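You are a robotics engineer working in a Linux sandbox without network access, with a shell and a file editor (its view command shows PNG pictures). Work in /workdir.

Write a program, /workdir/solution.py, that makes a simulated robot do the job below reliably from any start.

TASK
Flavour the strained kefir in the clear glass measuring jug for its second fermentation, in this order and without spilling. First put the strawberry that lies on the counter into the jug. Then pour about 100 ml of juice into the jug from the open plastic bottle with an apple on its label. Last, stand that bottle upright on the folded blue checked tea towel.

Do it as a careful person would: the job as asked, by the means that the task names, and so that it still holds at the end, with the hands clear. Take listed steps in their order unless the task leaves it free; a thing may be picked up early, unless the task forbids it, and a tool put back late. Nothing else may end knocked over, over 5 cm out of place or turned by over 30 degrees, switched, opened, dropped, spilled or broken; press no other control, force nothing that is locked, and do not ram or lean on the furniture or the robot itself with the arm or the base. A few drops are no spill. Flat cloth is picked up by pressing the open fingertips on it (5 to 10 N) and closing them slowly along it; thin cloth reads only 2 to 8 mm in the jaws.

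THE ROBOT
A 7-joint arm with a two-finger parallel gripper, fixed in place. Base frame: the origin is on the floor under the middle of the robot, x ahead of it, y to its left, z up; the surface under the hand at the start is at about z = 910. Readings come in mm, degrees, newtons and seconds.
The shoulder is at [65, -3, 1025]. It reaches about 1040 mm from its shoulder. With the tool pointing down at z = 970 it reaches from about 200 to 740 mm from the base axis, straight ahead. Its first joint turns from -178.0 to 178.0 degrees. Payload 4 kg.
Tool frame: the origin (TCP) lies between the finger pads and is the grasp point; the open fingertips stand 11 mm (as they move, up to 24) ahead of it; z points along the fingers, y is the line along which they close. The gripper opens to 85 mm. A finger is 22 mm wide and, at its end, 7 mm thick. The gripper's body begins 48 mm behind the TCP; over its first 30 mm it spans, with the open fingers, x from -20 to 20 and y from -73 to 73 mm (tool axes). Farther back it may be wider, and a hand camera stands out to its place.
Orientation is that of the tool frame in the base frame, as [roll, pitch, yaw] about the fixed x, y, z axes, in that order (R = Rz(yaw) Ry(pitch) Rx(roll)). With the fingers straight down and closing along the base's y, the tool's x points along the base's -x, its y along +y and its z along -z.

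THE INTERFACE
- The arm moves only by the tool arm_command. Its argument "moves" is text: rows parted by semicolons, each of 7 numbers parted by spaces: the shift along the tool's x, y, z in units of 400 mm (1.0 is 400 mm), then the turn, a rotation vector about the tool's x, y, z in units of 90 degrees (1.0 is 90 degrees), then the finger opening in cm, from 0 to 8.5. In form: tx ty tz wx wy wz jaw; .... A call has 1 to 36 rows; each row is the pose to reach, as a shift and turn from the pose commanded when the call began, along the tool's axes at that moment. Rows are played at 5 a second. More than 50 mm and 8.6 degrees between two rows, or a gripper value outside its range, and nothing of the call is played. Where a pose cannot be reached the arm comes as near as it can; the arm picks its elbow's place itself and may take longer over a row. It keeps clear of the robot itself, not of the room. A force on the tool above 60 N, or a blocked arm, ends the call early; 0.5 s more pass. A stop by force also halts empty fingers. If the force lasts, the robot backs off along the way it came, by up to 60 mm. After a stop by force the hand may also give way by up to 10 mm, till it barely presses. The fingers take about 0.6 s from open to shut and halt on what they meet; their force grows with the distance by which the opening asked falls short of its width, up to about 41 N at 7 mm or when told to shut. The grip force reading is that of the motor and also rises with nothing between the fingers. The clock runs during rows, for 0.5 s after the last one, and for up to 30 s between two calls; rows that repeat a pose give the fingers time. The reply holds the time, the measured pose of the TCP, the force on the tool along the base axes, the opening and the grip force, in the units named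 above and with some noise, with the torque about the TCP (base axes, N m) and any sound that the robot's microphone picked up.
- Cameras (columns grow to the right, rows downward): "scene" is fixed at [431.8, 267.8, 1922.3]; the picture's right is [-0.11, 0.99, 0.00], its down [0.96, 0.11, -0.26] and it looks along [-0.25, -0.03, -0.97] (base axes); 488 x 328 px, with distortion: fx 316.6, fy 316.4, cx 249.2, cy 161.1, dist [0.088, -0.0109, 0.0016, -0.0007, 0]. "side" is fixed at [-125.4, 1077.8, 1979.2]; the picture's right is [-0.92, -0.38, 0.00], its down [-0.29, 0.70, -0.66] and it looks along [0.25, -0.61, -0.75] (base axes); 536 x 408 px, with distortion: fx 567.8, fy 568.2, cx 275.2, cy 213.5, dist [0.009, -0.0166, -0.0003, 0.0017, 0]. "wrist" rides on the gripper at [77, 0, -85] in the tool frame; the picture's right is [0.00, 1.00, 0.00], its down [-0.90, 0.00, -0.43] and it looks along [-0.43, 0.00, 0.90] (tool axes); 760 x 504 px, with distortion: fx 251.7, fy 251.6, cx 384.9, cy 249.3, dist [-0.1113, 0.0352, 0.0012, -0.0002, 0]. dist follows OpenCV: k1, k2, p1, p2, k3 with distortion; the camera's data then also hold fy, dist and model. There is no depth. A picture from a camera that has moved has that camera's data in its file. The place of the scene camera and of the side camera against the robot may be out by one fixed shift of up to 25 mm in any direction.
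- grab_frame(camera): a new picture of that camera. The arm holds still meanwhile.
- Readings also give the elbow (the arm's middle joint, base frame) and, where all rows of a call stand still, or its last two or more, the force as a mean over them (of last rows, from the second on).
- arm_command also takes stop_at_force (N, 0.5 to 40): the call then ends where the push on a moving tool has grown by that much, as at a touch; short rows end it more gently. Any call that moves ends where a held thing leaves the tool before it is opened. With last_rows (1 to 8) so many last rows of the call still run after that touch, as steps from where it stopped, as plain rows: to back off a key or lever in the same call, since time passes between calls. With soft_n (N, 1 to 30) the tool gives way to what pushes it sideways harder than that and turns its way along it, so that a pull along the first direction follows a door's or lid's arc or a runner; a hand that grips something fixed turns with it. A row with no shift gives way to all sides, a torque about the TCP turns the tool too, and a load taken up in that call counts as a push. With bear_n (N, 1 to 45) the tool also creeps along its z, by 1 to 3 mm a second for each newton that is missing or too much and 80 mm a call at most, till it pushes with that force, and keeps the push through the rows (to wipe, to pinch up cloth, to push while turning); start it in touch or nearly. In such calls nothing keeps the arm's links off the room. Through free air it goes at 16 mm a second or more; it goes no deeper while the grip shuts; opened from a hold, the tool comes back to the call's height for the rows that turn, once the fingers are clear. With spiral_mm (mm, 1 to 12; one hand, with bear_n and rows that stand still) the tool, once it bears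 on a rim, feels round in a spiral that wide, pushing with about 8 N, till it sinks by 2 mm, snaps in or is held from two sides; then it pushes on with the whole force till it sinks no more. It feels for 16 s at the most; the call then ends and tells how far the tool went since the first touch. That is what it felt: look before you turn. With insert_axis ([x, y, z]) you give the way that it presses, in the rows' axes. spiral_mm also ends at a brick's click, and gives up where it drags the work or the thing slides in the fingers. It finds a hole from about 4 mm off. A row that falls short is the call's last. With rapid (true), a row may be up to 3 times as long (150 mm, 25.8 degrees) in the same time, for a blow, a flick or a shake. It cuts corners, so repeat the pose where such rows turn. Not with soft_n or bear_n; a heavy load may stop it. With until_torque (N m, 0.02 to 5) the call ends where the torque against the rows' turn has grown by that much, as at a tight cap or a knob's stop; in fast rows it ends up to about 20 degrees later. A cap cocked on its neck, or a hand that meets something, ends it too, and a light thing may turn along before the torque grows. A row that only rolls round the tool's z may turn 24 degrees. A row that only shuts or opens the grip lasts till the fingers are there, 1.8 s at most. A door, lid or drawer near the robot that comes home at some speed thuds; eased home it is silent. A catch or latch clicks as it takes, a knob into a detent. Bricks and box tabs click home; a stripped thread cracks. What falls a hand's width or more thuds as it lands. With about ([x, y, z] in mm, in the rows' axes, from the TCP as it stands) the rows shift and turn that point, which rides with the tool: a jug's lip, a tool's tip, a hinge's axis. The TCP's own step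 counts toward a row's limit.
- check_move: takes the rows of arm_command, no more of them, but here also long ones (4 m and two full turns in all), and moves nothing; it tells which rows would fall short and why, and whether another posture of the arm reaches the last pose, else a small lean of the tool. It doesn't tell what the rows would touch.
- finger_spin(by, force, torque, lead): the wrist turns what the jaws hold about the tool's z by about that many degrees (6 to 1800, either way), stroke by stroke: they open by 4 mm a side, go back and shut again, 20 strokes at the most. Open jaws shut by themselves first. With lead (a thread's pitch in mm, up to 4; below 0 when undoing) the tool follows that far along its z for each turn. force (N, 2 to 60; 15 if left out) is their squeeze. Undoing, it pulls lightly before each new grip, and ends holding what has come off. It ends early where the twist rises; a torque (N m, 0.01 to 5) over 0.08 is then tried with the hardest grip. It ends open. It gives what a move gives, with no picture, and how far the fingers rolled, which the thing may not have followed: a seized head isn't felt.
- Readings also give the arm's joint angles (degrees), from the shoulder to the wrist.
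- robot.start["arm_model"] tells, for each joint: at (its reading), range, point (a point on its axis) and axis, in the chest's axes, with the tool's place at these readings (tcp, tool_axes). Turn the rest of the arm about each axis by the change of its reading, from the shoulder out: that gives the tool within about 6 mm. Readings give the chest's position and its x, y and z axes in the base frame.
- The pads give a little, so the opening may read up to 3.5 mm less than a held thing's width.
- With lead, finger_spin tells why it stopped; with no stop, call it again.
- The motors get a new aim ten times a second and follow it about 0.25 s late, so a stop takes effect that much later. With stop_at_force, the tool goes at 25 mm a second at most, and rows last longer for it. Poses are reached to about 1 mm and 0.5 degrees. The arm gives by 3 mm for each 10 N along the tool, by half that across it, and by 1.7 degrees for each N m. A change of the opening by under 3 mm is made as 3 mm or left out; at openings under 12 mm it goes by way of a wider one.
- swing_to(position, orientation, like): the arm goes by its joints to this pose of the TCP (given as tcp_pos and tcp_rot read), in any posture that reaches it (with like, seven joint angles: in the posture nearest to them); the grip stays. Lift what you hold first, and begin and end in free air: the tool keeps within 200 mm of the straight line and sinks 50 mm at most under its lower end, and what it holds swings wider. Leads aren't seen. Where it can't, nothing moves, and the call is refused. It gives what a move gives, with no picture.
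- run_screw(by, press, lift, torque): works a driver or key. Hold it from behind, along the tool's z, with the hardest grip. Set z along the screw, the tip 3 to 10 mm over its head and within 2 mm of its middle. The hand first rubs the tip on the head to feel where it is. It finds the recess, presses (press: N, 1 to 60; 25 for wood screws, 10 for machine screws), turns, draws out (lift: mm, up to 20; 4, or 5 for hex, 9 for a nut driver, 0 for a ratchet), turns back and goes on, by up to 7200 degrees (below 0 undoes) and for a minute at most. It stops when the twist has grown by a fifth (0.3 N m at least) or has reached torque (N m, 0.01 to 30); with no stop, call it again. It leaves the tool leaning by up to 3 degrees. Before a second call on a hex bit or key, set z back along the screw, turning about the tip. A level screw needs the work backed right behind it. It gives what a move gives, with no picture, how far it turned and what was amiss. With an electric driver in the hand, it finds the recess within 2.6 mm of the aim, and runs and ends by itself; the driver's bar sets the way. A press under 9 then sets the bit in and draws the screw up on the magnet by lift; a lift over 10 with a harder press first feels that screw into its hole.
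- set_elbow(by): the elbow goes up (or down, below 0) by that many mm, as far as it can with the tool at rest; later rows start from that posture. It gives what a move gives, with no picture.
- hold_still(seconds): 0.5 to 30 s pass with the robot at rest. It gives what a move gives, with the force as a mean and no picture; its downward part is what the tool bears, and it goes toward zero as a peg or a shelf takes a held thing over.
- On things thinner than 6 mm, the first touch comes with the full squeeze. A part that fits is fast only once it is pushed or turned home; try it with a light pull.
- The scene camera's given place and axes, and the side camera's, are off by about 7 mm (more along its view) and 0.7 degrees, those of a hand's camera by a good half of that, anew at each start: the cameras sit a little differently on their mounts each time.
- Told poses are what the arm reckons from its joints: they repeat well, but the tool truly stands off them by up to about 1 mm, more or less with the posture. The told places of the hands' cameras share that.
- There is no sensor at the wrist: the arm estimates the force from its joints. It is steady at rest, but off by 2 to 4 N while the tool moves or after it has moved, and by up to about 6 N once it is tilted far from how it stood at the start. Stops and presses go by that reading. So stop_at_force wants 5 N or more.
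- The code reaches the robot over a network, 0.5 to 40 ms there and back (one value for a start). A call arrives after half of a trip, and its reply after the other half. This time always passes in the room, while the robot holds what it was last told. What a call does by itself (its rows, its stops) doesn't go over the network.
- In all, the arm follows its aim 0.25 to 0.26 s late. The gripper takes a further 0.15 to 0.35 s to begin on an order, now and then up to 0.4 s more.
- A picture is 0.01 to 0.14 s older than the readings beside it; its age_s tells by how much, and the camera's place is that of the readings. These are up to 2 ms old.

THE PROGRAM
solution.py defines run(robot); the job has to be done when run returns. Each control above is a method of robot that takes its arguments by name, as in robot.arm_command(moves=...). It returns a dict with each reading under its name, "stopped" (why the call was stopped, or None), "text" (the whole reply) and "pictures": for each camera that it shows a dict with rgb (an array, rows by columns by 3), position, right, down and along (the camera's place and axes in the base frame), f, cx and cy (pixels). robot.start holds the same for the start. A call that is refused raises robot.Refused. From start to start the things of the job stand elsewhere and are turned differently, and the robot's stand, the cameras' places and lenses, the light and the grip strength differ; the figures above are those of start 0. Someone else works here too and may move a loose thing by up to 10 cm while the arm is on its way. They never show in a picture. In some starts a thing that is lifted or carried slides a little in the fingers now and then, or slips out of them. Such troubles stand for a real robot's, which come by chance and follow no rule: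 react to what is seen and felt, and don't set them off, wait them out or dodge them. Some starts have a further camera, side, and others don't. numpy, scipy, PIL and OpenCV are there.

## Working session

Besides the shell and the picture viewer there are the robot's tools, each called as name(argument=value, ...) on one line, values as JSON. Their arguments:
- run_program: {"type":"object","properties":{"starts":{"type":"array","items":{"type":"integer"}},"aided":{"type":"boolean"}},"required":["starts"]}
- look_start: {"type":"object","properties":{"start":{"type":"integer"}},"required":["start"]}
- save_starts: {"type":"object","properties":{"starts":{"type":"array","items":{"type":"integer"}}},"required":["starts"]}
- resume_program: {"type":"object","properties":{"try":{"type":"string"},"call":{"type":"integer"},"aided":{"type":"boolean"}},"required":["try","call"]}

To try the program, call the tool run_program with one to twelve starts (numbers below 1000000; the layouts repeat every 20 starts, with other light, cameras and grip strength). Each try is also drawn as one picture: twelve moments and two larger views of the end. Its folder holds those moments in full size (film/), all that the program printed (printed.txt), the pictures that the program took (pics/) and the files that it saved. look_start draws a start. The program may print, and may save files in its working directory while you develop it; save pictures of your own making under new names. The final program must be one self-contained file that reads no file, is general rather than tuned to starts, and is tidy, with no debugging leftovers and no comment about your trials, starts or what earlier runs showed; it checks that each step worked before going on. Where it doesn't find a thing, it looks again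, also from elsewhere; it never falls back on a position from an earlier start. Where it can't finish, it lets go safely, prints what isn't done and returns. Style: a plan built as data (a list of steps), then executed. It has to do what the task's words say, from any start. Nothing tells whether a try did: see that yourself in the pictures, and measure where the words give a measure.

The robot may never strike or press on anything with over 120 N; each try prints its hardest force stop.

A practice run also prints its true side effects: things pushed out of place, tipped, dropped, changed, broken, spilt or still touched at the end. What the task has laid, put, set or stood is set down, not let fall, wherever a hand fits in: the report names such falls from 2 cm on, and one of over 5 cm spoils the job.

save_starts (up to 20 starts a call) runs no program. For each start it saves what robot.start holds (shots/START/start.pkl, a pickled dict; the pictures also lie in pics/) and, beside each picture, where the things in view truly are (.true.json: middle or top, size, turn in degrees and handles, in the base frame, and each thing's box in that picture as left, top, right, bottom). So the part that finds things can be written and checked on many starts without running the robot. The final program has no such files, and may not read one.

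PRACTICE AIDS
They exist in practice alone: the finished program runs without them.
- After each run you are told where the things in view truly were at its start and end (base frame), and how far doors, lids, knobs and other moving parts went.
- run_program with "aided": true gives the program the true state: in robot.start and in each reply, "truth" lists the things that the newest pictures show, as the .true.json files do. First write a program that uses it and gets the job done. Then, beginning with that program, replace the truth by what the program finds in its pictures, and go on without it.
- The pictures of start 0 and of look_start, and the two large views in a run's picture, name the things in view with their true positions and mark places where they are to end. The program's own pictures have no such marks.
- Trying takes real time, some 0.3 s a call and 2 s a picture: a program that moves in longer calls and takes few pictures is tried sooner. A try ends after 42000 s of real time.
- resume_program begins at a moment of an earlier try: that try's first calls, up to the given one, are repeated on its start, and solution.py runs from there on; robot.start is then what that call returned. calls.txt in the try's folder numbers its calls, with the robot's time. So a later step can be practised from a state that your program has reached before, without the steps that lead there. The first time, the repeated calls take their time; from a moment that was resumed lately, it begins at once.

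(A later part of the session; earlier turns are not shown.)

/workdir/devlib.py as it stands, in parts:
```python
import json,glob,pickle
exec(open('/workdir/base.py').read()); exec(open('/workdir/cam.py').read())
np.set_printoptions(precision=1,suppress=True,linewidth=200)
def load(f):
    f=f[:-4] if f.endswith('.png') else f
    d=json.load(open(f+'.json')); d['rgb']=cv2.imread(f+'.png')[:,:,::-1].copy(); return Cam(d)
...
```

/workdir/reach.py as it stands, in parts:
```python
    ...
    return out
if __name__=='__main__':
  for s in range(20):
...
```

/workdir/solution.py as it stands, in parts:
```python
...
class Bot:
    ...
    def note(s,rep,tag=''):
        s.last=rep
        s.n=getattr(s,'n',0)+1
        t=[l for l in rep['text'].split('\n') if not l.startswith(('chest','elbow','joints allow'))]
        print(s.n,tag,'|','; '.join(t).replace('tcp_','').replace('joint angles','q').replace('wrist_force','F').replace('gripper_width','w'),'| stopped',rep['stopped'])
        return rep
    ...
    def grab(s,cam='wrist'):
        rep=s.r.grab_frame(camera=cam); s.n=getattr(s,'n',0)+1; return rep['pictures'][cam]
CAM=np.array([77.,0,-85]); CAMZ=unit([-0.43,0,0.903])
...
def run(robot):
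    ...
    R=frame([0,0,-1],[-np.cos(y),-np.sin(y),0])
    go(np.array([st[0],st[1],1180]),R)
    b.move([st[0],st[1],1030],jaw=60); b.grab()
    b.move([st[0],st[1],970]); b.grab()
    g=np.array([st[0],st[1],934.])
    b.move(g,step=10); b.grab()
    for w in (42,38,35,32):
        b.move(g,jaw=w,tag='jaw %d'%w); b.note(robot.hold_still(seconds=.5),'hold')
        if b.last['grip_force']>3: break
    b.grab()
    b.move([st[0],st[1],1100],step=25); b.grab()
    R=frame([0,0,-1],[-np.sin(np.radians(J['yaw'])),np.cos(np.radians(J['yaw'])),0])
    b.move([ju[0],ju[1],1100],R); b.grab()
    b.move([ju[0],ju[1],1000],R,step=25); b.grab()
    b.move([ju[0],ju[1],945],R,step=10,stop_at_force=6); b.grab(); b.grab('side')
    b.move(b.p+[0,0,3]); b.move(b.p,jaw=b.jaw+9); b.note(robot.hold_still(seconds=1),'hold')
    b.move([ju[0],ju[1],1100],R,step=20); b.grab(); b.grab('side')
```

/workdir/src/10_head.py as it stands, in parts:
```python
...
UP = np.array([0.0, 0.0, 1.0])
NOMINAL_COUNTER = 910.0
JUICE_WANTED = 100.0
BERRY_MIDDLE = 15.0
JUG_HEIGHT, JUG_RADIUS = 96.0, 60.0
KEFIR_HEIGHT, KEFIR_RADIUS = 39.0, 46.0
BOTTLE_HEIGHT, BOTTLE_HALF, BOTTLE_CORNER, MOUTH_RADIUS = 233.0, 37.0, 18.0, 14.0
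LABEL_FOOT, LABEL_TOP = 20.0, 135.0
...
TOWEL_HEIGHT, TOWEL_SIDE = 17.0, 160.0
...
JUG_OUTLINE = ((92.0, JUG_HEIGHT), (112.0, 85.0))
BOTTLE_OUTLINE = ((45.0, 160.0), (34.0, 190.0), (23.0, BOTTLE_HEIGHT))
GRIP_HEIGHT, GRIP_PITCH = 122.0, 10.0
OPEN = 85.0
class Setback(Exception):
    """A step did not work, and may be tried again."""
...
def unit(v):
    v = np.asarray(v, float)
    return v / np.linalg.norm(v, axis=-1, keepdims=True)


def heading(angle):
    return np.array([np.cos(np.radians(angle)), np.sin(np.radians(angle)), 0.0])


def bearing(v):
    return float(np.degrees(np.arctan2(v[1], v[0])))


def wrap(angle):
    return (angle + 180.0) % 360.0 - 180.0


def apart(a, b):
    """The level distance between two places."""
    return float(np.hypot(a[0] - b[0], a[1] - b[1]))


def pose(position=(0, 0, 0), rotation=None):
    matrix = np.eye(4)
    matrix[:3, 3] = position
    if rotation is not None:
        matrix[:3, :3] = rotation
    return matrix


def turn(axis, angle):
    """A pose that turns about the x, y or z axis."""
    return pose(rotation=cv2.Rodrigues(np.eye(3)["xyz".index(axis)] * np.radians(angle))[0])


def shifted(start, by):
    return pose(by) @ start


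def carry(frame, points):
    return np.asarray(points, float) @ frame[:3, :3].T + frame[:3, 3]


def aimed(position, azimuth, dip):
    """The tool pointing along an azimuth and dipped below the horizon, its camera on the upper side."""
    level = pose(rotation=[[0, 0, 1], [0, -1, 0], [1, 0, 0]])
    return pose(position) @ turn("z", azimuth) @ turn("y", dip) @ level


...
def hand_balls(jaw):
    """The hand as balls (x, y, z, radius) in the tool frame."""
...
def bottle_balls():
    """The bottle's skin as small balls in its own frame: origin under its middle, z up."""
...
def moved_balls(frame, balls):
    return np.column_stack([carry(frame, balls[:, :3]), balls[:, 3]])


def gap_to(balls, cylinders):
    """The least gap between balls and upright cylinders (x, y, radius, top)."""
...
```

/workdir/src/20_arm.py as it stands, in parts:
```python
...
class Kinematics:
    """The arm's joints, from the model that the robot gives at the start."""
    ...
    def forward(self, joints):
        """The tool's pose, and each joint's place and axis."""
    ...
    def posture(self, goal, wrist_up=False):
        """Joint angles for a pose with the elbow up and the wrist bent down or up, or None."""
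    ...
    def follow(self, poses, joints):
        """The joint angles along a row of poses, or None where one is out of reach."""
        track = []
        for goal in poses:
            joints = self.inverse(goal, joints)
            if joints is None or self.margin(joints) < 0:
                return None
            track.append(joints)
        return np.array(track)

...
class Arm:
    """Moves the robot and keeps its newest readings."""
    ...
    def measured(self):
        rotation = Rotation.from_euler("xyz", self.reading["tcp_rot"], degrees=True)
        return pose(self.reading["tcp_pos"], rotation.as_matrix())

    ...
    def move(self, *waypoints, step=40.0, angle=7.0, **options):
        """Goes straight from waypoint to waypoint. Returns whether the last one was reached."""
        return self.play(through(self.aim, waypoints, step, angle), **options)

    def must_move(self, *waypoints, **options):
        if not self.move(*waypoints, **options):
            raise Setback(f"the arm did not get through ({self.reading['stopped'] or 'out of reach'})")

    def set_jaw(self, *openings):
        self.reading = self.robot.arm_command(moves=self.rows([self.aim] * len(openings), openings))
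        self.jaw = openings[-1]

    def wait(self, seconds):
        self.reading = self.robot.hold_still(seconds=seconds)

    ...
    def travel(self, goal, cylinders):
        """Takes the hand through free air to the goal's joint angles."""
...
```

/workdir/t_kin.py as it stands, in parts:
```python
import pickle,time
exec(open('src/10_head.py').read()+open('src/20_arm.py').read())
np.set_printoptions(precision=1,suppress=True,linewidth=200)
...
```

```bash
cd /workdir; cat > src/30_view.py <<'E'
# ---------------------------------------------------------------- pictures

class View:
    """One picture with its camera. Balls (in the base frame) mark what hides part of it."""

    def __init__(self, picture, mount=np.eye(4), balls=None):
        self.rgb = np.asarray(picture["rgb"])
        axes = Rotation.from_matrix(np.transpose([picture["right"], picture["down"], picture["along"]]))
        self.told = pose(picture["position"], axes.as_matrix())
        self.mount = mount
        self.lens = np.array([[picture["f"], 0, picture["cx"]], [0, picture.get("fy", picture["f"]), picture["cy"]],
                              [0, 0, 1.0]])
        self.distortion = np.array(picture.get("dist", np.zeros(5)), float)
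        self.free = np.ones(self.rgb.shape[:2], np.uint8)
        if balls is not None:
            self.hide(balls)

    @property
    def frame(self):
        return self.told @ self.mount

    @property
    def place(self):
        return self.frame[:3, 3]

    def hide(self, balls):
        height, width = self.free.shape
        pixels = np.stack(np.meshgrid(np.arange(2, width, 4), np.arange(2, height, 4)), -1)
        offsets = balls[:, :3] - self.place
        distance = np.linalg.norm(offsets, axis=1)
        sine = (balls[:, 3] + 3) / distance
        ahead = (sine < 1) & (offsets @ self.frame[:3, 2] > 20)
        cosine = self.rays(pixels) @ unit(offsets[ahead]).T
        free = (cosine < np.sqrt(1 - sine[ahead] ** 2)).all(axis=1).reshape(pixels.shape[:2])
        self.free = cv2.resize(free.astype(np.uint8), (width, height), interpolation=cv2.INTER_NEAREST)

    def project(self, points):
        local = carry(np.linalg.inv(self.frame), points)
        depth = np.maximum(local[..., 2], 1e-3)
        x, y = np.clip(local[..., 0] / depth, -2.5, 2.5), np.clip(local[..., 1] / depth, -2.5, 2.5)
        k1, k2, p1, p2, k3 = self.distortion
        r2 = x * x + y * y
        bend = np.maximum(1 + r2 * (k1 + r2 * (k2 + r2 * k3)), 0.6)
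        u = x * bend + 2 * p1 * x * y + p2 * (r2 + 2 * x * x)
        v = y * bend + p1 * (r2 + 2 * y * y) + 2 * p2 * x * y
        return np.stack([u, v], -1) * self.lens.diagonal()[:2] + self.lens[:2, 2]

    def straightened(self, pixels):
        """The pixels' rays in the camera's own axes."""
        flat = cv2.undistortPointsIter(np.asarray(pixels, float).reshape(-1, 1, 2), self.lens, self.distortion,
                                       None, None, (cv2.TERM_CRITERIA_COUNT, 20, 0)).reshape(-1, 2)
        return unit(np.column_stack([flat, np.ones(len(flat))]))

    def rays(self, pixels):
        return self.straightened(pixels) @ self.frame[:3, :3].T

    def on_level(self, pixels, height):
        """Where the pixels' rays meet a level plane."""
        rays = self.rays(pixels)
        return self.place + rays * ((height - self.place[2]) / np.minimum(rays[:, 2], -1e-3))[:, None]

    def sample(self, image, points):
        """An image's values at the points (rows by columns by 3), and which of them are in sight."""
        pixels = self.project(points).astype(np.float32)
        seen = cv2.remap(self.free, pixels, None, cv2.INTER_NEAREST) > 0
        return cv2.remap(image, pixels, None, cv2.INTER_LINEAR, borderMode=cv2.BORDER_REPLICATE), seen


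def level_grid(middle, half, step, height):
    """A square of points on a level plane: columns along x, rows along y."""
    steps = np.arange(-half, half + step / 2, step)
    x, y = np.meshgrid(middle[0] + steps, middle[1] + steps)
    return np.stack([x, y, np.full_like(x, height)], -1)


E
cat > src/60_job.py <<'E'
# ---------------------------------------------------------------- the job

Thing = namedtuple("Thing", "place yaw")
Option = namedtuple("Option", "cost joints poses")

CAMERA = pose((77, 0, -85)) @ turn("y", -25.5) @ turn("z", 90)


def looking_at(target, distance, azimuth, dip):
    """The tool's pose that shows the target a little above the picture's middle, clear of the fingers."""
    sight = turn("z", azimuth) @ turn("y", dip) @ [1, 0, 0, 0]
    facing = aimed((0, 0, 0), azimuth, dip - 17)
    return shifted(facing, target - distance * sight[:3] - (facing @ CAMERA)[:3, 3])


def shortfall(value, wanted):
    return max(0.0, wanted - value)


class Job:
    """What is known of the things, and the steps that deal with them."""

    def __init__(self, robot):
        self.robot = robot
        self.arm = Arm(robot)
        self.model = self.arm.model
        self.mount = np.eye(4)
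        self.counter = NOMINAL_COUNTER
        self.things = {}
        self.held = None
        self.poured = 0.0

    # ---- looking

    def in_hand(self, jaw=None):
        """The hand, and the bottle if it is held, as balls in the tool frame."""
        balls = hand_balls(self.arm.jaw if jaw is None else jaw)
        return balls if self.held is None else np.vstack([balls, moved_balls(self.held, bottle_balls())])

    def look(self):
        picture = self.robot.grab_frame(camera="wrist")["pictures"]["wrist"]
        return View(picture, self.mount, moved_balls(self.arm.measured(), hand_balls(self.arm.jaw)))

    def obstacles(self, *but, floor=0.0):
        """The counter and the tall things on it as cylinders, but for those named."""
        cylinders = [(0, 0, 5000, self.counter + floor)] if "counter" not in but else []
        for name, outline in (("jug", JUG_OUTLINE), ("bottle", BOTTLE_OUTLINE)):
            if name in self.things and name not in but:
                x, y, z = self.things[name].place
                cylinders += [(x, y, radius, z + height) for radius, height in outline]
        return cylinders

    def outward(self, place):
        return bearing(place - self.model.base)

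    def option(self, poses, cost, cylinders, in_hand, wrist_up=False, joints=None, room=25.0):
        """Rates a row of tool poses by the joints' margins and the gaps to the obstacles, or gives None."""
        gap = min(gap_to(moved_balls(p, in_hand), cylinders) for p in poses)
        if gap < 2:
            return None
        first = self.model.posture(poses[0], wrist_up) if joints is None else joints
        track = None if first is None else self.model.follow(poses, first)
        if track is None:
            return None
        gap, margin = self.arm.gap(track, in_hand, cylinders), self.model.margin(track)
        if gap < 2 or margin < 3:
            return None
        effort = np.abs(track[0] - self.arm.joints).max() / 30
        return Option(cost + effort + 2 * shortfall(gap, room) + 2 * shortfall(margin, 18), track[0], poses)

    @staticmethod
    def best(options, purpose):
        options = [option for option in options if option]
        if not options:
            raise Setback(f"no way to {purpose}")
        return min(options, key=lambda option: option.cost)

    def view_from(self, target, distance, dip, aside=0.0):
        """Takes the empty hand to where it sees the target, and gives the picture."""
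        cylinders = self.obstacles()
        choice = self.best(
            (self.option([looking_at(target, distance + further, self.outward(target) + aside + off, dip - flatter)],
                         abs(off) / 3 + flatter + further / 5, cylinders, self.in_hand(), room=60)
             for off in (0, -25, 25, -50, 50) for flatter in (0, 15) for further in (0, 60, 120)), "look")
        self.arm.travel(choice.joints, cylinders)
        return self.look()

    def survey(self):
        """Looks over the counter from high up, works out how the hand's camera sits, and finds the things."""
        start = self.robot.start
        views = [View(start["pictures"]["wrist"], balls=moved_balls(self.arm.measured(), hand_balls(OPEN)))]
        above = self.obstacles(floor=BOTTLE_HEIGHT + 20)
        azimuths = np.array([-40, -10, 20, 50, 80])
        for azimuth in azimuths if self.outward(self.arm.aim[:3, 3]) < 20 else azimuths[::-1]:
            spot = self.model.base + 500 * heading(azimuth) + self.counter * UP
            self.arm.travel(self.model.posture(looking_at(spot, 500, azimuth, 80)), above)
            views.append(self.look())
        self.mount, self.counter = calibrate(views, self.counter)
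        for view in views:
            view.mount = self.mount
        for name, find in FINDERS.items():
            self.things[name] = find(views, self.counter)

    def update(self, name, view):
        """Finds a thing anew near where it was. Gives how far off it is now, or None if it isn't seen."""
        before = self.things[name]
        found = FINDERS[name]([view], self.counter, before.place)
        if found is None:
            return None
        self.things[name] = found
        return apart(found.place, before.place)

    # ---- the strawberry

    def berry_grasp(self):
        """From a hover down onto the strawberry, the fingers across its widest part where there is room."""
        berry = self.things["strawberry"]
        widest = berry.place + BERRY_MIDDLE * UP + 4 * heading(berry.yaw)
        cylinders, balls = self.obstacles("counter"), hand_balls(56)
        options = []
        for twist, flip, lean, tilt in itertools.product((0, -20, 20, -45, 45, 90), (0, 180),
                                                         (0, 12, -12, 24, -24, 36), (0, -8, 8)):
            grasp = aimed(widest, berry.yaw + twist + flip, 90 - lean) @ turn("x", tilt) @ pose((0, 0, -12))
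            hover = shifted(grasp @ pose((0, 0, -50)), 50 * UP)
            poses = [hover, grasp @ pose((0, 0, -50)), grasp]
            options.append(self.option(poses, min(abs(twist), 45) * 0.6 + abs(lean) * 0.4 + abs(tilt), cylinders, balls))
        return self.best(options, "reach the strawberry")

    def pick_berry(self):
        self.arm.set_jaw(56)
        self.update("strawberry", self.view_from(self.things["strawberry"].place, 260, 80))
        choice = self.berry_grasp()
        self.arm.travel(choice.joints, self.obstacles())
        for goal in choice.poses:
            self.arm.must_move(goal, step=20)
            self.update("strawberry", self.look())
        for width in np.arange(39, 20, -1.5):
            self.arm.set_jaw(width + 3.5, width)
            if self.arm.reading["grip_force"] > 2.2:
                break
        self.arm.must_move(*choice.poses[-2::-1], step=20)
        self.look()

    def berry_release(self):
        """From a hover down into the jug, as deep as the knuckles allow."""
        rim = self.things["jug"].place + JUG_HEIGHT * UP
        options = []
        for yaw, lean in itertools.product(range(0, 360, 20), (0, 8, 16, 24, -8, -16)):
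            release = aimed(rim, yaw, 90 - lean) @ pose((0, 0, 27))
            poses = [shifted(release, height * UP) for height in (105, 50, 0)]
            options.append(self.option(poses, abs(lean), self.obstacles("jug"), self.in_hand()))
        return self.best(options, "reach into the jug")

    def drop_berry(self):
        choice = self.berry_release()
        self.arm.travel(choice.joints, self.obstacles())
        self.update("jug", self.look())
        choice = self.berry_release()
        self.arm.must_move(*choice.poses[:2], step=20)
        self.look()
        self.arm.must_move(choice.poses[2], step=8)
        self.arm.set_jaw(self.arm.jaw + 7)
        self.arm.wait(0.5)
        self.arm.must_move(choice.poses[0], step=15)
        self.look()
        self.arm.set_jaw(OPEN)
        self.update("jug", self.view_from(self.things["jug"].place + KEFIR_HEIGHT * UP, 260, 80))

    # ---- the bottle

    def bottle_grasp(self):
        """From behind and above to the bottle's side, the fingers on two of its flat faces."""
        bottle = self.things["bottle"]
        options = []
        for face in range(4):
            azimuth = bottle.yaw + 90 * face
            grasp = aimed(bottle.place + GRIP_HEIGHT * UP, azimuth, GRIP_PITCH)
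            for back, rise in ((95, 10), (80, 10), (80, 60)):
                before = shifted(grasp, rise * UP - back * heading(azimuth))
                poses = [shifted(before, 70 * UP), before, shifted(grasp, -45 * heading(azimuth)), grasp,
                         shifted(grasp, 125 * UP)]
                options.append(self.option(poses, (95 - back + rise) / 10, self.obstacles("bottle"),
                                           hand_balls(OPEN), wrist_up=True))
        return self.best(options, "reach the bottle")

    def grasp_bottle(self):
        self.update("bottle", self.view_from(self.things["bottle"].place + LABEL_TOP * UP, 270, 50))
        choice = self.bottle_grasp()
        self.arm.travel(choice.joints, self.obstacles())
        for goal in choice.poses[:-1]:
            self.arm.must_move(goal, step=15)
            self.update("bottle", self.look())
        self.arm.set_jaw(74, 62)
        self.held = np.linalg.inv(aimed(GRIP_HEIGHT * UP, 0, GRIP_PITCH))
        del self.things["bottle"]
        self.look()
        self.arm.must_move(shifted(self.arm.aim, 15 * UP), step=5)
        self.arm.must_move(choice.poses[-1], step=15)
        self.arm.wait(1.0)
        self.look()

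    def tool_for(self, bottle):
        return bottle @ np.linalg.inv(self.held)

    def upright(self, place, azimuth):
        """The tool's pose that carries the bottle over a place, high enough to pass the jug."""
        return self.tool_for(pose((place[0], place[1], self.counter + JUG_HEIGHT + 29)) @ turn("z", azimuth))

    def way_to(self, goal):
        """Tool poses that carry the bottle round the robot, upright, and then into the goal."""
        ends = []
        for tool in (self.arm.aim, goal):
            foot = tool @ self.held
            middle = carry(foot, GRIP_HEIGHT * UP)
            azimuth = self.outward(middle)
            ends.append((apart(middle, self.model.base), azimuth, wrap(bearing(foot[:3, 0]) - azimuth)))
        stops = [self.upright(self.model.base + radius * heading(azimuth), azimuth + aside)
                 for radius, azimuth, aside in np.linspace(*ends, 7)]
        return [*stops, goal]

    def carry_option(self, poses, cost, cylinders):
        """Rates carrying the bottle to the first of the poses and on through the others."""
        way = self.way_to(poses[0])
        option = self.option([*way, *poses[1:]], cost, cylinders, self.in_hand(), joints=self.arm.joints, room=12)
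        return option and option._replace(poses=way)

    def peek(self, target):
        """Tips the held bottle a little, so that the camera sees past it to the target, and gives the picture."""
        options = []
        for aside, side in itertools.product((-80, -60, -40, -20, 20, 40, 60, 80), (-1, 1)):
            tool = self.tool_for(turn("z", self.outward(target) + aside) @ turn("y", 22) @ turn("x", -35 * side))
            camera = tool @ CAMERA
            sight = camera[:3, :3] @ unit([-0.68 * side, -0.1, 1])
            height = camera[2, 3] - moved_balls(tool, self.in_hand())[:, 2].min() + JUG_HEIGHT + 25
            distance = (self.counter + height - target[2]) / -sight[2]
            goal = shifted(tool, target - distance * sight - camera[:3, 3])
            options.append(self.carry_option([goal], abs(aside) / 20, self.obstacles()))
        self.arm.must_move(*self.best(options, "look past the bottle").poses, step=25, angle=5)
        return self.look()

    def pouring_pose(self, azimuth, side, tilt):
        """The bottle tilted with its lip over the jug, as low as jug and counter allow."""
        jug = self.things["jug"].place
        toward = heading(azimuth + 90 * side)
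        lip = pose(jug - toward * (15 + 2 * shortfall(tilt, 55))) @ turn("z", azimuth) @ turn("x", -side * tilt)
        tool = self.tool_for(lip @ pose((0, -side * MOUTH_RADIUS, -BOTTLE_HEIGHT)))
        x, y, z, size = moved_balls(tool, self.in_hand()).T
        lift = self.counter + 58 + size - z
        for radius, height in JUG_OUTLINE:
            outside = np.maximum(np.hypot(x - jug[0], y - jug[1]) - radius, 0)
            reach = size + 10
            above = np.where(outside < reach, np.sqrt(np.maximum(reach ** 2 - outside ** 2, 0)), -3 * (outside - reach))
            lift = np.maximum(lift, jug[2] + height + above - z)
        return shifted(tool, lift.max() * UP)

    def pouring_stance(self):
        """The azimuth of the hand and the side to tip to, with the way there."""
        jug = self.things["jug"].place
        options = {}
        for aside, side in itertools.product((-75, -60, -45, -30, -15, 15, 30, 45, 60, 75), (-1, 1)):
            azimuth = self.outward(jug) + aside
            poses = [self.pouring_pose(azimuth, side, tilt) for tilt in (30, 45, 60, 75, 92)]
            options[azimuth, side] = self.carry_option(poses, abs(aside) / 15, self.obstacles())
        choice = self.best(options.values(), "pour")
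        return next(stance for stance, option in options.items() if option is choice), choice.poses

    def pour(self):
        self.update("jug", self.peek(self.things["jug"].place + KEFIR_HEIGHT * UP))
        stance, way = self.pouring_stance()
        self.arm.must_move(*way, step=25, angle=5)
        self.arm.must_move(*(self.pouring_pose(*stance, tilt) for tilt in range(33, 61, 3)), step=20)
        self.look()
        self.meter(lambda tilt: self.pouring_pose(*stance, tilt), 64)
        self.arm.must_move(*(self.pouring_pose(*stance, tilt) for tilt in range(57, 29, -3)), step=20)
        self.arm.must_move(self.way_to(self.arm.aim)[0], step=20, angle=4)
        self.arm.wait(1.5)
        self.look()

    def meter(self, tilted, tilt):
        gauge = Gauge()
        while tilt < 95:
            self.arm.must_move(tilted(tilt))
            gauge.moved()
            while True:
                self.arm.wait(0.5)
                gauge.add(self.arm.reading["clock"], self.arm.reading["mean force"])
                if gauge.enough(JUICE_WANTED - self.poured) or gauge.sluggish(JUICE_WANTED - self.poured):
                    break
            if gauge.enough(JUICE_WANTED - self.poured):
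                break
            tilt += 2 if gauge.volume < 40 else 1
        self.arm.must_move(*(tilted(t) for t in np.linspace(tilt, 60, 6)[1:]))
        self.poured += gauge.final()

    def standing_way(self):
        towel = self.things["towel"].place
        options = {}
        for aside in (-85, -70, -55, -40, -25, 25, 40, 55, 70, 85):
            azimuth = self.outward(towel) + aside
            down = self.tool_for(pose(towel + TOWEL_HEIGHT * UP) @ turn("z", azimuth))
            away = shifted(down, 10 * UP - 85 * heading(azimuth))
            poses = [self.upright(towel, azimuth), down, away, shifted(away, 80 * UP)]
            options[azimuth] = self.carry_option(poses, abs(aside) / 15, self.obstacles(floor=-20))
        choice = self.best(options.values(), "reach the towel")
        return next(azimuth for azimuth, option in options.items() if option is choice), choice.poses

    def stand_bottle(self):
        self.update("towel", self.peek(self.things["towel"].place + TOWEL_HEIGHT * UP))
        azimuth, way = self.standing_way()
        self.arm.must_move(*way, step=25, angle=5)
        self.look()
        down = self.tool_for(pose(self.things["towel"].place + TOWEL_HEIGHT * UP) @ turn("z", azimuth))
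        self.arm.must_move(shifted(down, 20 * UP), step=15)
        self.arm.move(shifted(down, -15 * UP), step=2.5, stop_at_force=7)
        self.arm.wait(0.5)
        self.things["bottle"] = Thing((self.arm.aim @ self.held)[:3, 3], azimuth)
        self.arm.set_jaw(68, 74, OPEN)
        self.held = None
        self.arm.wait(0.5)
        away = shifted(self.arm.aim, 10 * UP - 85 * heading(azimuth))
        self.arm.must_move(away, step=12)
        self.arm.must_move(shifted(away, 80 * UP), step=20)
        self.look()


E
cat > src/50_gauge.py <<'E'
# ---------------------------------------------------------------- measuring the juice

class Gauge:
    """Adds up the juice that leaves the bottle, from the weight it loses while the arm stands still.

    Each move shifts the force reading, so the flow across a move is taken from the flows before and after it.
    """

    ML_PER_NEWTON = 1000 / 9.81 / 1.04

    def __init__(self):
        self.stretches = []

    def moved(self):
        self.stretches.append([])

    def add(self, clock, force):
        stretch = self.stretches[-1]
        if stretch and np.hypot(*(np.array(force[:2]) - stretch[-1][2:])) > 0.05:
            self.stretches[-1] = stretch = stretch if len(stretch) > 2 else []
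            if stretch:
                self.moved()
        self.stretches[-1].append(np.array([clock, force[2] * self.ML_PER_NEWTON, *force[:2]]))

    @staticmethod
    def slope(samples):
        return max(0.0, np.polyfit([s[0] for s in samples], [s[1] for s in samples], 1)[0])

    @property
    def volume(self):
        total, before = 0.0, None
        for stretch in (s for s in self.stretches if len(s) > 1):
            flow = self.slope(stretch[:3])
            if before:
                total += (stretch[0][0] - before[-1][0]) * (0.35 * self.slope(before[-3:]) + 0.7 * flow)
            total += stretch[-1][1] - stretch[0][1]
            before = stretch
            if total < 4 and flow < 1.0:
                total = 0.0
        return total

    @property
    def flow(self):
        return self.slope(self.stretches[-1][-3:])

    def final(self):
        return self.volume + 0.8 * self.flow

    def enough(self, wanted):
        return len(self.stretches[-1]) > 2 and self.final() + 0.5 * self.flow >= wanted

    def sluggish(self, wanted):
        return len(self.stretches[-1]) > 2 and self.flow < min(4.0, 1.0 + (wanted - self.volume) / 12)


E
cat > dev/aided.py <<'E'
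import json
LOG=[]; STATE={}
NAMES={'strawberry':'strawberry','jug':'glass measuring jug','bottle':'apple juice bottle','towel':'folded tea towel'}
def true_thing(name):
    t=STATE['truth'].get(NAMES[name])
    p=np.array(t['centre'],float); p[2]=910
    if name=='jug': p-=16*heading(t['yaw'])
    return Thing(p,t['yaw'])
FINDERS={n:(lambda views,counter,near=None,n=n: true_thing(n)) for n in NAMES}
def calibrate(views,counter): return np.eye(4),910.
def steps(job):
    for f in (job.survey,job.pick_berry,job.drop_berry,job.grasp_bottle,job.pour,job.stand_bottle):
        print('STEP',f.__name__); f()
    print('POURED',job.poured)
def run(robot): steps(Job(robot))
E
cat > dev/spy.py <<'E'
import json,inspect,traceback
if 'STATE' not in globals(): STATE={}; LOG=[]
class Spy:
    def __init__(s,r):
        s._r=r; s.start=r.start; s.Refused=r.Refused; s.n=0; s.last=r.start; STATE['truth']={}; s.seen(r.start)
    def seen(s,rep):
        for t in rep.get('truth',[]) or []:
            o=STATE['truth'].get(t['name'])
            if o and t['name'] in('strawberry','glass measuring jug','apple juice bottle','folded tea towel') and np.linalg.norm(np.subtract(o['centre'],t['centre']))>2.5:
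                print('   TRUTH',t['name'],t['centre'],t['yaw'],t['tilt'])
            STATE['truth'][t['name']]=t
    def __getattr__(s,name):
        f=getattr(s._r,name)
        def call(**kw):
            who=[x.function for x in inspect.stack()[1:7] if x.function not in('<lambda>','<genexpr>','call','run','steps','play','move','must_move','swing','look')][:3]
            try: rep=f(**kw)
            except s._r.Refused as e:
                print('REFUSED',name,who,e); raise
            s.n+=1; s.seen(rep)
            if name=='grab_frame':
                job=STATE.get('job')
                LOG.append(dict(n=s.n,cam=kw['camera'],who=who,tcp=s.last['tcp_pos'],rot=s.last['tcp_rot'],jaw=job and job.arm.jaw,held=None if job is None or job.held is None else job.held.tolist(),
                    truth={k:v for k,v in STATE['truth'].items()},now=[t['name'] for t in rep.get('truth',[]) or []]))
                json.dump(LOG,open('log.json','w')); print(s.n,'PIC',len(LOG),kw['camera'],who)
            elif 'tcp_pos' in rep:
                s.last=rep
                extra=[l for l in rep['text'].split('\n') if not l.startswith(('chest','elbow','joint','tcp_','clock','wrist_force','mean force','moment','grip'))]
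                print(s.n,name[:5],who,'t',rep['clock'],rep['tcp_pos'],'F',rep.get('mean force',rep['wrist_force']),'w',rep['gripper_width'],rep['grip_force'],'q',[round(v) for v in rep['joint angles']],*extra)
            return rep
        return call
_run=run; _init=Job.__init__
def _init2(self,robot): _init(self,robot); STATE['job']=self
Job.__init__=_init2
def run(robot):
    try: _run(Spy(robot))
    except Exception: print(traceback.format_exc())
    print('\n'*3+' '*3000)
E
cat > build.sh <<'E'
#!/bin/bash
cd /workdir; cat src/*.py > solution.py
for f in "$@"; do cat dev/$f.py >> solution.py; done
python3 -m py_compile solution.py
E
chmod +x build.sh; ./build.sh aided spy
cat > fake.py <<'E'
"""kinematic stand-in for the robot, to try the planner offline"""
import pickle,json,sys,time,io,contextlib
src=''.join(open('/workdir/'+f).read() for f in ('src/10_head.py','src/20_arm.py','src/30_view.py','src/50_gauge.py','src/60_job.py','dev/aided.py'))
exec(src)
np.set_printoptions(precision=0,suppress=True,linewidth=200)
View.hide=lambda s,b:None
class Fake:
    class Refused(Exception): pass
    def __init__(s,k):
        s.start=pickle.load(open(f'/workdir/shots/{k}/start.pkl','rb')); s.m=Kinematics(s.start); s.q=np.array(s.start['joint angles']); s.t=0; s.jaw=85; s.margin=99
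        STATE['truth']={t['name']:t for t in json.load(open(f'/workdir/shots/{k}/pics/000_scene.true.json'))['things']}
    def rep(s,text=''):
        T=s.m.forward(s.q)[0]; s.margin=min(s.margin,s.m.margin(s.q))
        return {'stopped':None,'text':text,'clock':s.t,'tcp_pos':T[:3,3],'tcp_rot':Rotation.from_matrix(T[:3,:3]).as_euler('xyz',degrees=True),'joint angles':s.q,'grip_force':5*(s.jaw<33),'gripper_width':s.jaw,'mean force':[0,0,s.t*.08],'pictures':s.start['pictures']}
    def grab_frame(s,camera): return s.rep()
    def hold_still(s,seconds): s.t+=seconds+.5; return s.rep()
    def swing_to(s,position,orientation,like): s.t+=abs(s.q-like).max()/18+.5; s.q=np.array(like); return s.rep()
    def arm_command(s,moves,**kw):
        T=s.m.forward(s.q)[0]
        for r in moves.split(';'):
            v=np.array(r.split(),float); s.jaw=v[6]*10; s.t+=.2
            q=s.m.follow([T@pose(v[:3]*400,Rotation.from_rotvec(v[3:6]*90,degrees=True).as_matrix())],s.q)
            if q is None: return s.rep('out of reach')
            s.q=q[0]; s.margin=min(s.margin,s.m.margin(s.q))
        s.t+=.5; return s.rep()
if __name__=='__main__':
    ob=Job.best
    for k in range(20):
        f=Fake(k); out=[]
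        def best(o,p):
            o=list(o); c=ob(o,p); out.append('%s %.0f(%d)'%(p.split()[-1][:5],c.cost,sum(x is not None for x in o))); return c
        Job.best=staticmethod(best); t=time.time()
        try:
            with contextlib.redirect_stdout(io.StringIO()): run(f)
        except Setback as e: out.append('FAIL '+str(e))
        print(k,'t=%.0f cpu=%.1f m=%.0f'%(f.t,time.time()-t,f.margin),*out)
E
python3 fake.py
```

```text
0 t=145 cpu=1.9 m=16 look 4(28) straw 9(107) jug 2(101) jug 0(101) look 4(30) look 12(26) bottl 9(3) bottl 1(5) pour 8(10) bottl 1(8) towel 3(8)
1 t=130 cpu=2.4 m=10 look 14(30) straw 1(122) jug 1(102) jug 0(102) look 1(30) look 10(27) bottl 23(3) bottl 6(6) pour 12(6) bottl 1(8) towel 3(8)
2 t=133 cpu=2.2 m=7 look 9(27) straw 3(200) jug 2(93) jug 0(93) look 2(30) look 1(27) bottl 31(2) bottl 1(11) pour 7(17) bottl 2(7) towel 7(3)
3 t=130 cpu=2.2 m=14 look 2(29) straw 23(66) jug 1(102) jug 0(102) look 1(30) look 1(27) bottl 4(6) bottl 2(8) pour 8(8) bottl 1(6) towel 4(3)
4 t=128 cpu=2.1 m=6 look 3(30) straw 1(163) jug 3(87) jug 2(87) look 2(30) look 7(27) bottl 34(2) bottl 1(10) pour 7(19) bottl 2(7) towel 4(3)
5 t=132 cpu=1.9 m=11 look 2(30) straw 3(163) jug 1(102) jug 0(102) look 3(30) look 4(27) bottl 34(4) bottl 1(8) pour 7(13) bottl 2(6) towel 10(3)
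6 t=136 cpu=1.7 m=12 look 2(29) straw 17(66) jug 1(104) jug 0(104) look 2(30) look 12(26) bottl 7(3) bottl 2(5) pour 9(6) bottl 1(8) towel 4(3)
7 t=141 cpu=2.2 m=17 look 2(29) straw 1(168) jug 1(93) jug 0(93) look 2(30) look 12(27) bottl 6(6) bottl 1(8) pour 7(16) bottl 1(9) towel 3(6)
8 t=128 cpu=1.7 m=14 look 47(17) straw 57(6) jug 1(100) jug 0(100) look 2(30) look 4(27) bottl 5(6) bottl 1(8) pour 8(11) bottl 1(7) towel 4(3)
9 t=127 cpu=1.8 m=16 look 31(22) straw 78(6) jug 3(87) jug 2(87) look 2(30) look 1(27) bottl 4(3) bottl 1(10) pour 7(19) bottl 1(9) towel 4(3)
10 t=133 cpu=2.5 m=14 look 2(30) straw 26(110) jug 25(18) jug 23(18) look 1(29) look 4(27) bottl 4(6) bottl 1(10) pour 6(16) bottl 1(11) towel 4(8)
11 t=124 cpu=2.1 m=7 look 32(21) straw 49(14) jug 1(98) jug 0(98) look 1(30) look 9(27) bottl 31(3) bottl 1(9) pour 7(13) bottl 1(9) towel 3(6)
12 t=133 cpu=2.2 m=10 look 3(29) straw 1(183) jug 9(84) jug 8(84) look 1(30) look 4(27) bottl 5(6) bottl 1(9) pour 6(18) bottl 1(13) towel 4(8)
13 t=133 cpu=2.3 m=14 look 1(29) straw 2(169) jug 8(84) jug 6(84) look 2(30) look 10(27) bottl 4(6) bottl 1(9) pour 6(18) bottl 1(12) towel 4(8)
14 t=136 cpu=2.0 m=17 look 2(30) straw 5(141) jug 1(90) jug 0(90) look 5(30) look 1(27) bottl 11(3) bottl 1(10) pour 7(14) bottl 1(9) towel 3(8)
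15 t=146 cpu=2.5 m=3 look 11(23) straw 3(127) jug 23(19) jug 23(19) look 1(30) look 12(27) bottl 39(1) bottl 20(10) pour 6(16) bottl 2(8) towel 6(3)
16 t=56 cpu=1.3 m=17 look 4(28) straw 1(154) jug 1(94) jug 0(94) look 1(28) look 12(27) FAIL no way to reach the bottle
17 t=133 cpu=2.1 m=5 look 2(30) straw 2(185) jug 1(99) jug 0(99) look 2(30) look 1(27) bottl 5(6) bottl 1(8) pour 8(11) bottl 1(8) towel 30(3)
18 t=127 cpu=2.4 m=13 look 10(30) straw 38(31) jug 18(34) jug 16(34) look 1(30) look 2(27) bottl 8(6) bottl 1(13) pour 6(18) bottl 1(9) towel 4(6)
19 t=138 cpu=1.7 m=16 look 10(30) straw 33(50) jug 1(99) jug 0(99) look 4(30) look 12(27) bottl 13(3) bottl 1(8) pour 7(13) bottl 1(10) towel 4(8)
```

```bash
cd /workdir; ls; cat build.sh; wc -l src/* dev/*; cat src/10_head.py
```

```text
__pycache__
base.py
bot.py
build.sh
cam.py
dev
devlib.py
exp1.py
exp2.py
exp3.py
exp4.py
exp5.py
fake.py
mm.py
mont.py
pics
reach.py
runs
shots
solution.py
src
start0
t_kin.py
tmp
#!/bin/bash
cd /workdir; cat src/*.py > solution.py
for f in "$@"; do cat dev/$f.py >> solution.py; done
python3 -m py_compile solution.py
  158 src/10_head.py
  173 src/20_arm.py
   75 src/30_view.py
   55 src/50_gauge.py
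  325 src/60_job.py
   15 dev/aided.py
   37 dev/spy.py
  838 total
"""Flavour the kefir: strawberry into the jug, 100 ml of juice after it, bottle onto the tea towel.

Lengths are in mm, angles in degrees, forces in N and volumes in ml. Places are in the base frame.
"""
import itertools
from collections import namedtuple

import cv2
import numpy as np
from scipy.optimize import least_squares, minimize
from scipy.spatial.transform import Rotation

UP = np.array([0.0, 0.0, 1.0])
NOMINAL_COUNTER = 910.0
JUICE_WANTED = 100.0

BERRY_MIDDLE = 15.0
JUG_HEIGHT, JUG_RADIUS = 96.0, 60.0
KEFIR_HEIGHT, KEFIR_RADIUS = 39.0, 46.0
BOTTLE_HEIGHT, BOTTLE_HALF, BOTTLE_CORNER, MOUTH_RADIUS = 233.0, 37.0, 18.0, 14.0
LABEL_FOOT, LABEL_TOP = 20.0, 135.0
RING_HEIGHT, RING_RADIUS = 217.0, 20.0
TOWEL_HEIGHT, TOWEL_SIDE = 17.0, 160.0

# Outlines for keeping clear: upright cylinders, each as (radius, height).
JUG_OUTLINE = ((92.0, JUG_HEIGHT), (112.0, 85.0))
BOTTLE_OUTLINE = ((45.0, 160.0), (34.0, 190.0), (23.0, BOTTLE_HEIGHT))

GRIP_HEIGHT, GRIP_PITCH = 122.0, 10.0
OPEN = 85.0


class Setback(Exception):
    """A step did not work, and may be tried again."""


class DeadEnd(Exception):
    """The job cannot go on."""


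# ---------------------------------------------------------------- geometry

def unit(v):
    v = np.asarray(v, float)
    return v / np.linalg.norm(v, axis=-1, keepdims=True)


def heading(angle):
    return np.array([np.cos(np.radians(angle)), np.sin(np.radians(angle)), 0.0])


def bearing(v):
    return float(np.degrees(np.arctan2(v[1], v[0])))


def wrap(angle):
    return (angle + 180.0) % 360.0 - 180.0


def apart(a, b):
    """The level distance between two places."""
    return float(np.hypot(a[0] - b[0], a[1] - b[1]))


def pose(position=(0, 0, 0), rotation=None):
    matrix = np.eye(4)
    matrix[:3, 3] = position
    if rotation is not None:
        matrix[:3, :3] = rotation
    return matrix


def turn(axis, angle):
    """A pose that turns about the x, y or z axis."""
    return pose(rotation=cv2.Rodrigues(np.eye(3)["xyz".index(axis)] * np.radians(angle))[0])


def shifted(start, by):
    return pose(by) @ start


def carry(frame, points):
    return np.asarray(points, float) @ frame[:3, :3].T + frame[:3, 3]


def aimed(position, azimuth, dip):
    """The tool pointing along an azimuth and dipped below the horizon, its camera on the upper side."""
    level = pose(rotation=[[0, 0, 1], [0, -1, 0], [1, 0, 0]])
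    return pose(position) @ turn("z", azimuth) @ turn("y", dip) @ level


def between(start, end, step=40.0, angle=7.0):
    """Poses along the straight way from one pose to another, without the first."""
    spin = cv2.Rodrigues(start[:3, :3].T @ end[:3, :3])[0].ravel()
    way = end[:3, 3] - start[:3, 3]
    count = int(max(1, np.ceil(np.linalg.norm(way) / step), np.ceil(np.degrees(np.linalg.norm(spin)) / angle)))
    return [pose(start[:3, 3] + way * share, start[:3, :3] @ cv2.Rodrigues(spin * share)[0])
            for share in np.arange(1, count + 1) / count]


def through(start, waypoints, step=40.0, angle=7.0):
    ends = [start, *waypoints]
    return [p for a, b in zip(ends, ends[1:]) for p in between(a, b, step, angle)]


def rounded_square(half, corner, count=48):
    """Points round a square with rounded corners, and the outward normals there."""
    side, arc = 2 * (half - corner), np.pi * corner / 2
    quarter, along = np.divmod((np.arange(count) + 0.5) / count * 4 * (side + arc), side + arc)
    bend = np.maximum(along - side, 0) / corner
    normal = np.exp(1j * bend)
    point = (half - corner) * (1 - 1j) + 1j * np.minimum(along, side) + corner * normal
    point, normal = point * 1j ** quarter, normal * 1j ** quarter
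    return (np.column_stack([point.real, point.imag, np.zeros(count)]),
            np.column_stack([normal.real, normal.imag, np.zeros(count)]))


def circle(radius, count=48):
    return radius * np.array([heading(a) for a in np.arange(count) * 360 / count])


def hand_balls(jaw):
    """The hand as balls (x, y, z, radius) in the tool frame."""
    tip = np.interp(jaw, [0, 35, 68, 85], [24, 20, 15, 11])
    knuckle = np.interp(jaw, [0, 35, 85], [35, 50, 73])
    balls = [(0, 0, -70, 24), (-42, 0, -104, 24), (80, 0, -103, 22)]
    balls += [(0, 0, z, 41) for z in range(-130, -290, -30)]
    for s in (-1, 1):
        balls += [(x, s * (jaw / 2 + 5), z, 8) for x in (-5, 5) for z in np.linspace(tip - 8, -24, 4)]
        balls += [(x, s * (knuckle - 10), tip - 52, 13) for x in (-8, 8)]
        balls += [(x, s * 55, z, 14) for x in (-8, 8) for z in (tip - 75, tip - 97)]
        balls += [(0, s * (jaw / 4 + 12), -48, 20), (0, s * 26, -82, 22), (58, s * 26, -156, 26)]
    return np.array(balls, float)


def bottle_balls():
    """The bottle's skin as small balls in its own frame: origin under its middle, z up."""
    skin = [rounded_square(half, min(half, BOTTLE_CORNER), 16)[0] + z * UP
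            for z in np.linspace(0, BOTTLE_HEIGHT, 20)
            for half in [np.interp(z, [150, 205], [BOTTLE_HALF, RING_RADIUS])]]
    points = np.vstack(skin)
    return np.column_stack([points, np.ones(len(points))])


def moved_balls(frame, balls):
    return np.column_stack([carry(frame, balls[:, :3]), balls[:, 3]])


def gap_to(balls, cylinders):
    """The least gap between balls and upright cylinders (x, y, radius, top)."""
    least = np.inf
    for x, y, radius, top in cylinders:
        out, over = np.hypot(balls[:, 0] - x, balls[:, 1] - y) - radius, balls[:, 2] - top
        gap = np.hypot(np.maximum(out, 0), np.maximum(over, 0)) + np.minimum(np.maximum(out, over), 0)
        least = min(least, (gap - balls[:, 3]).min())
    return least
```

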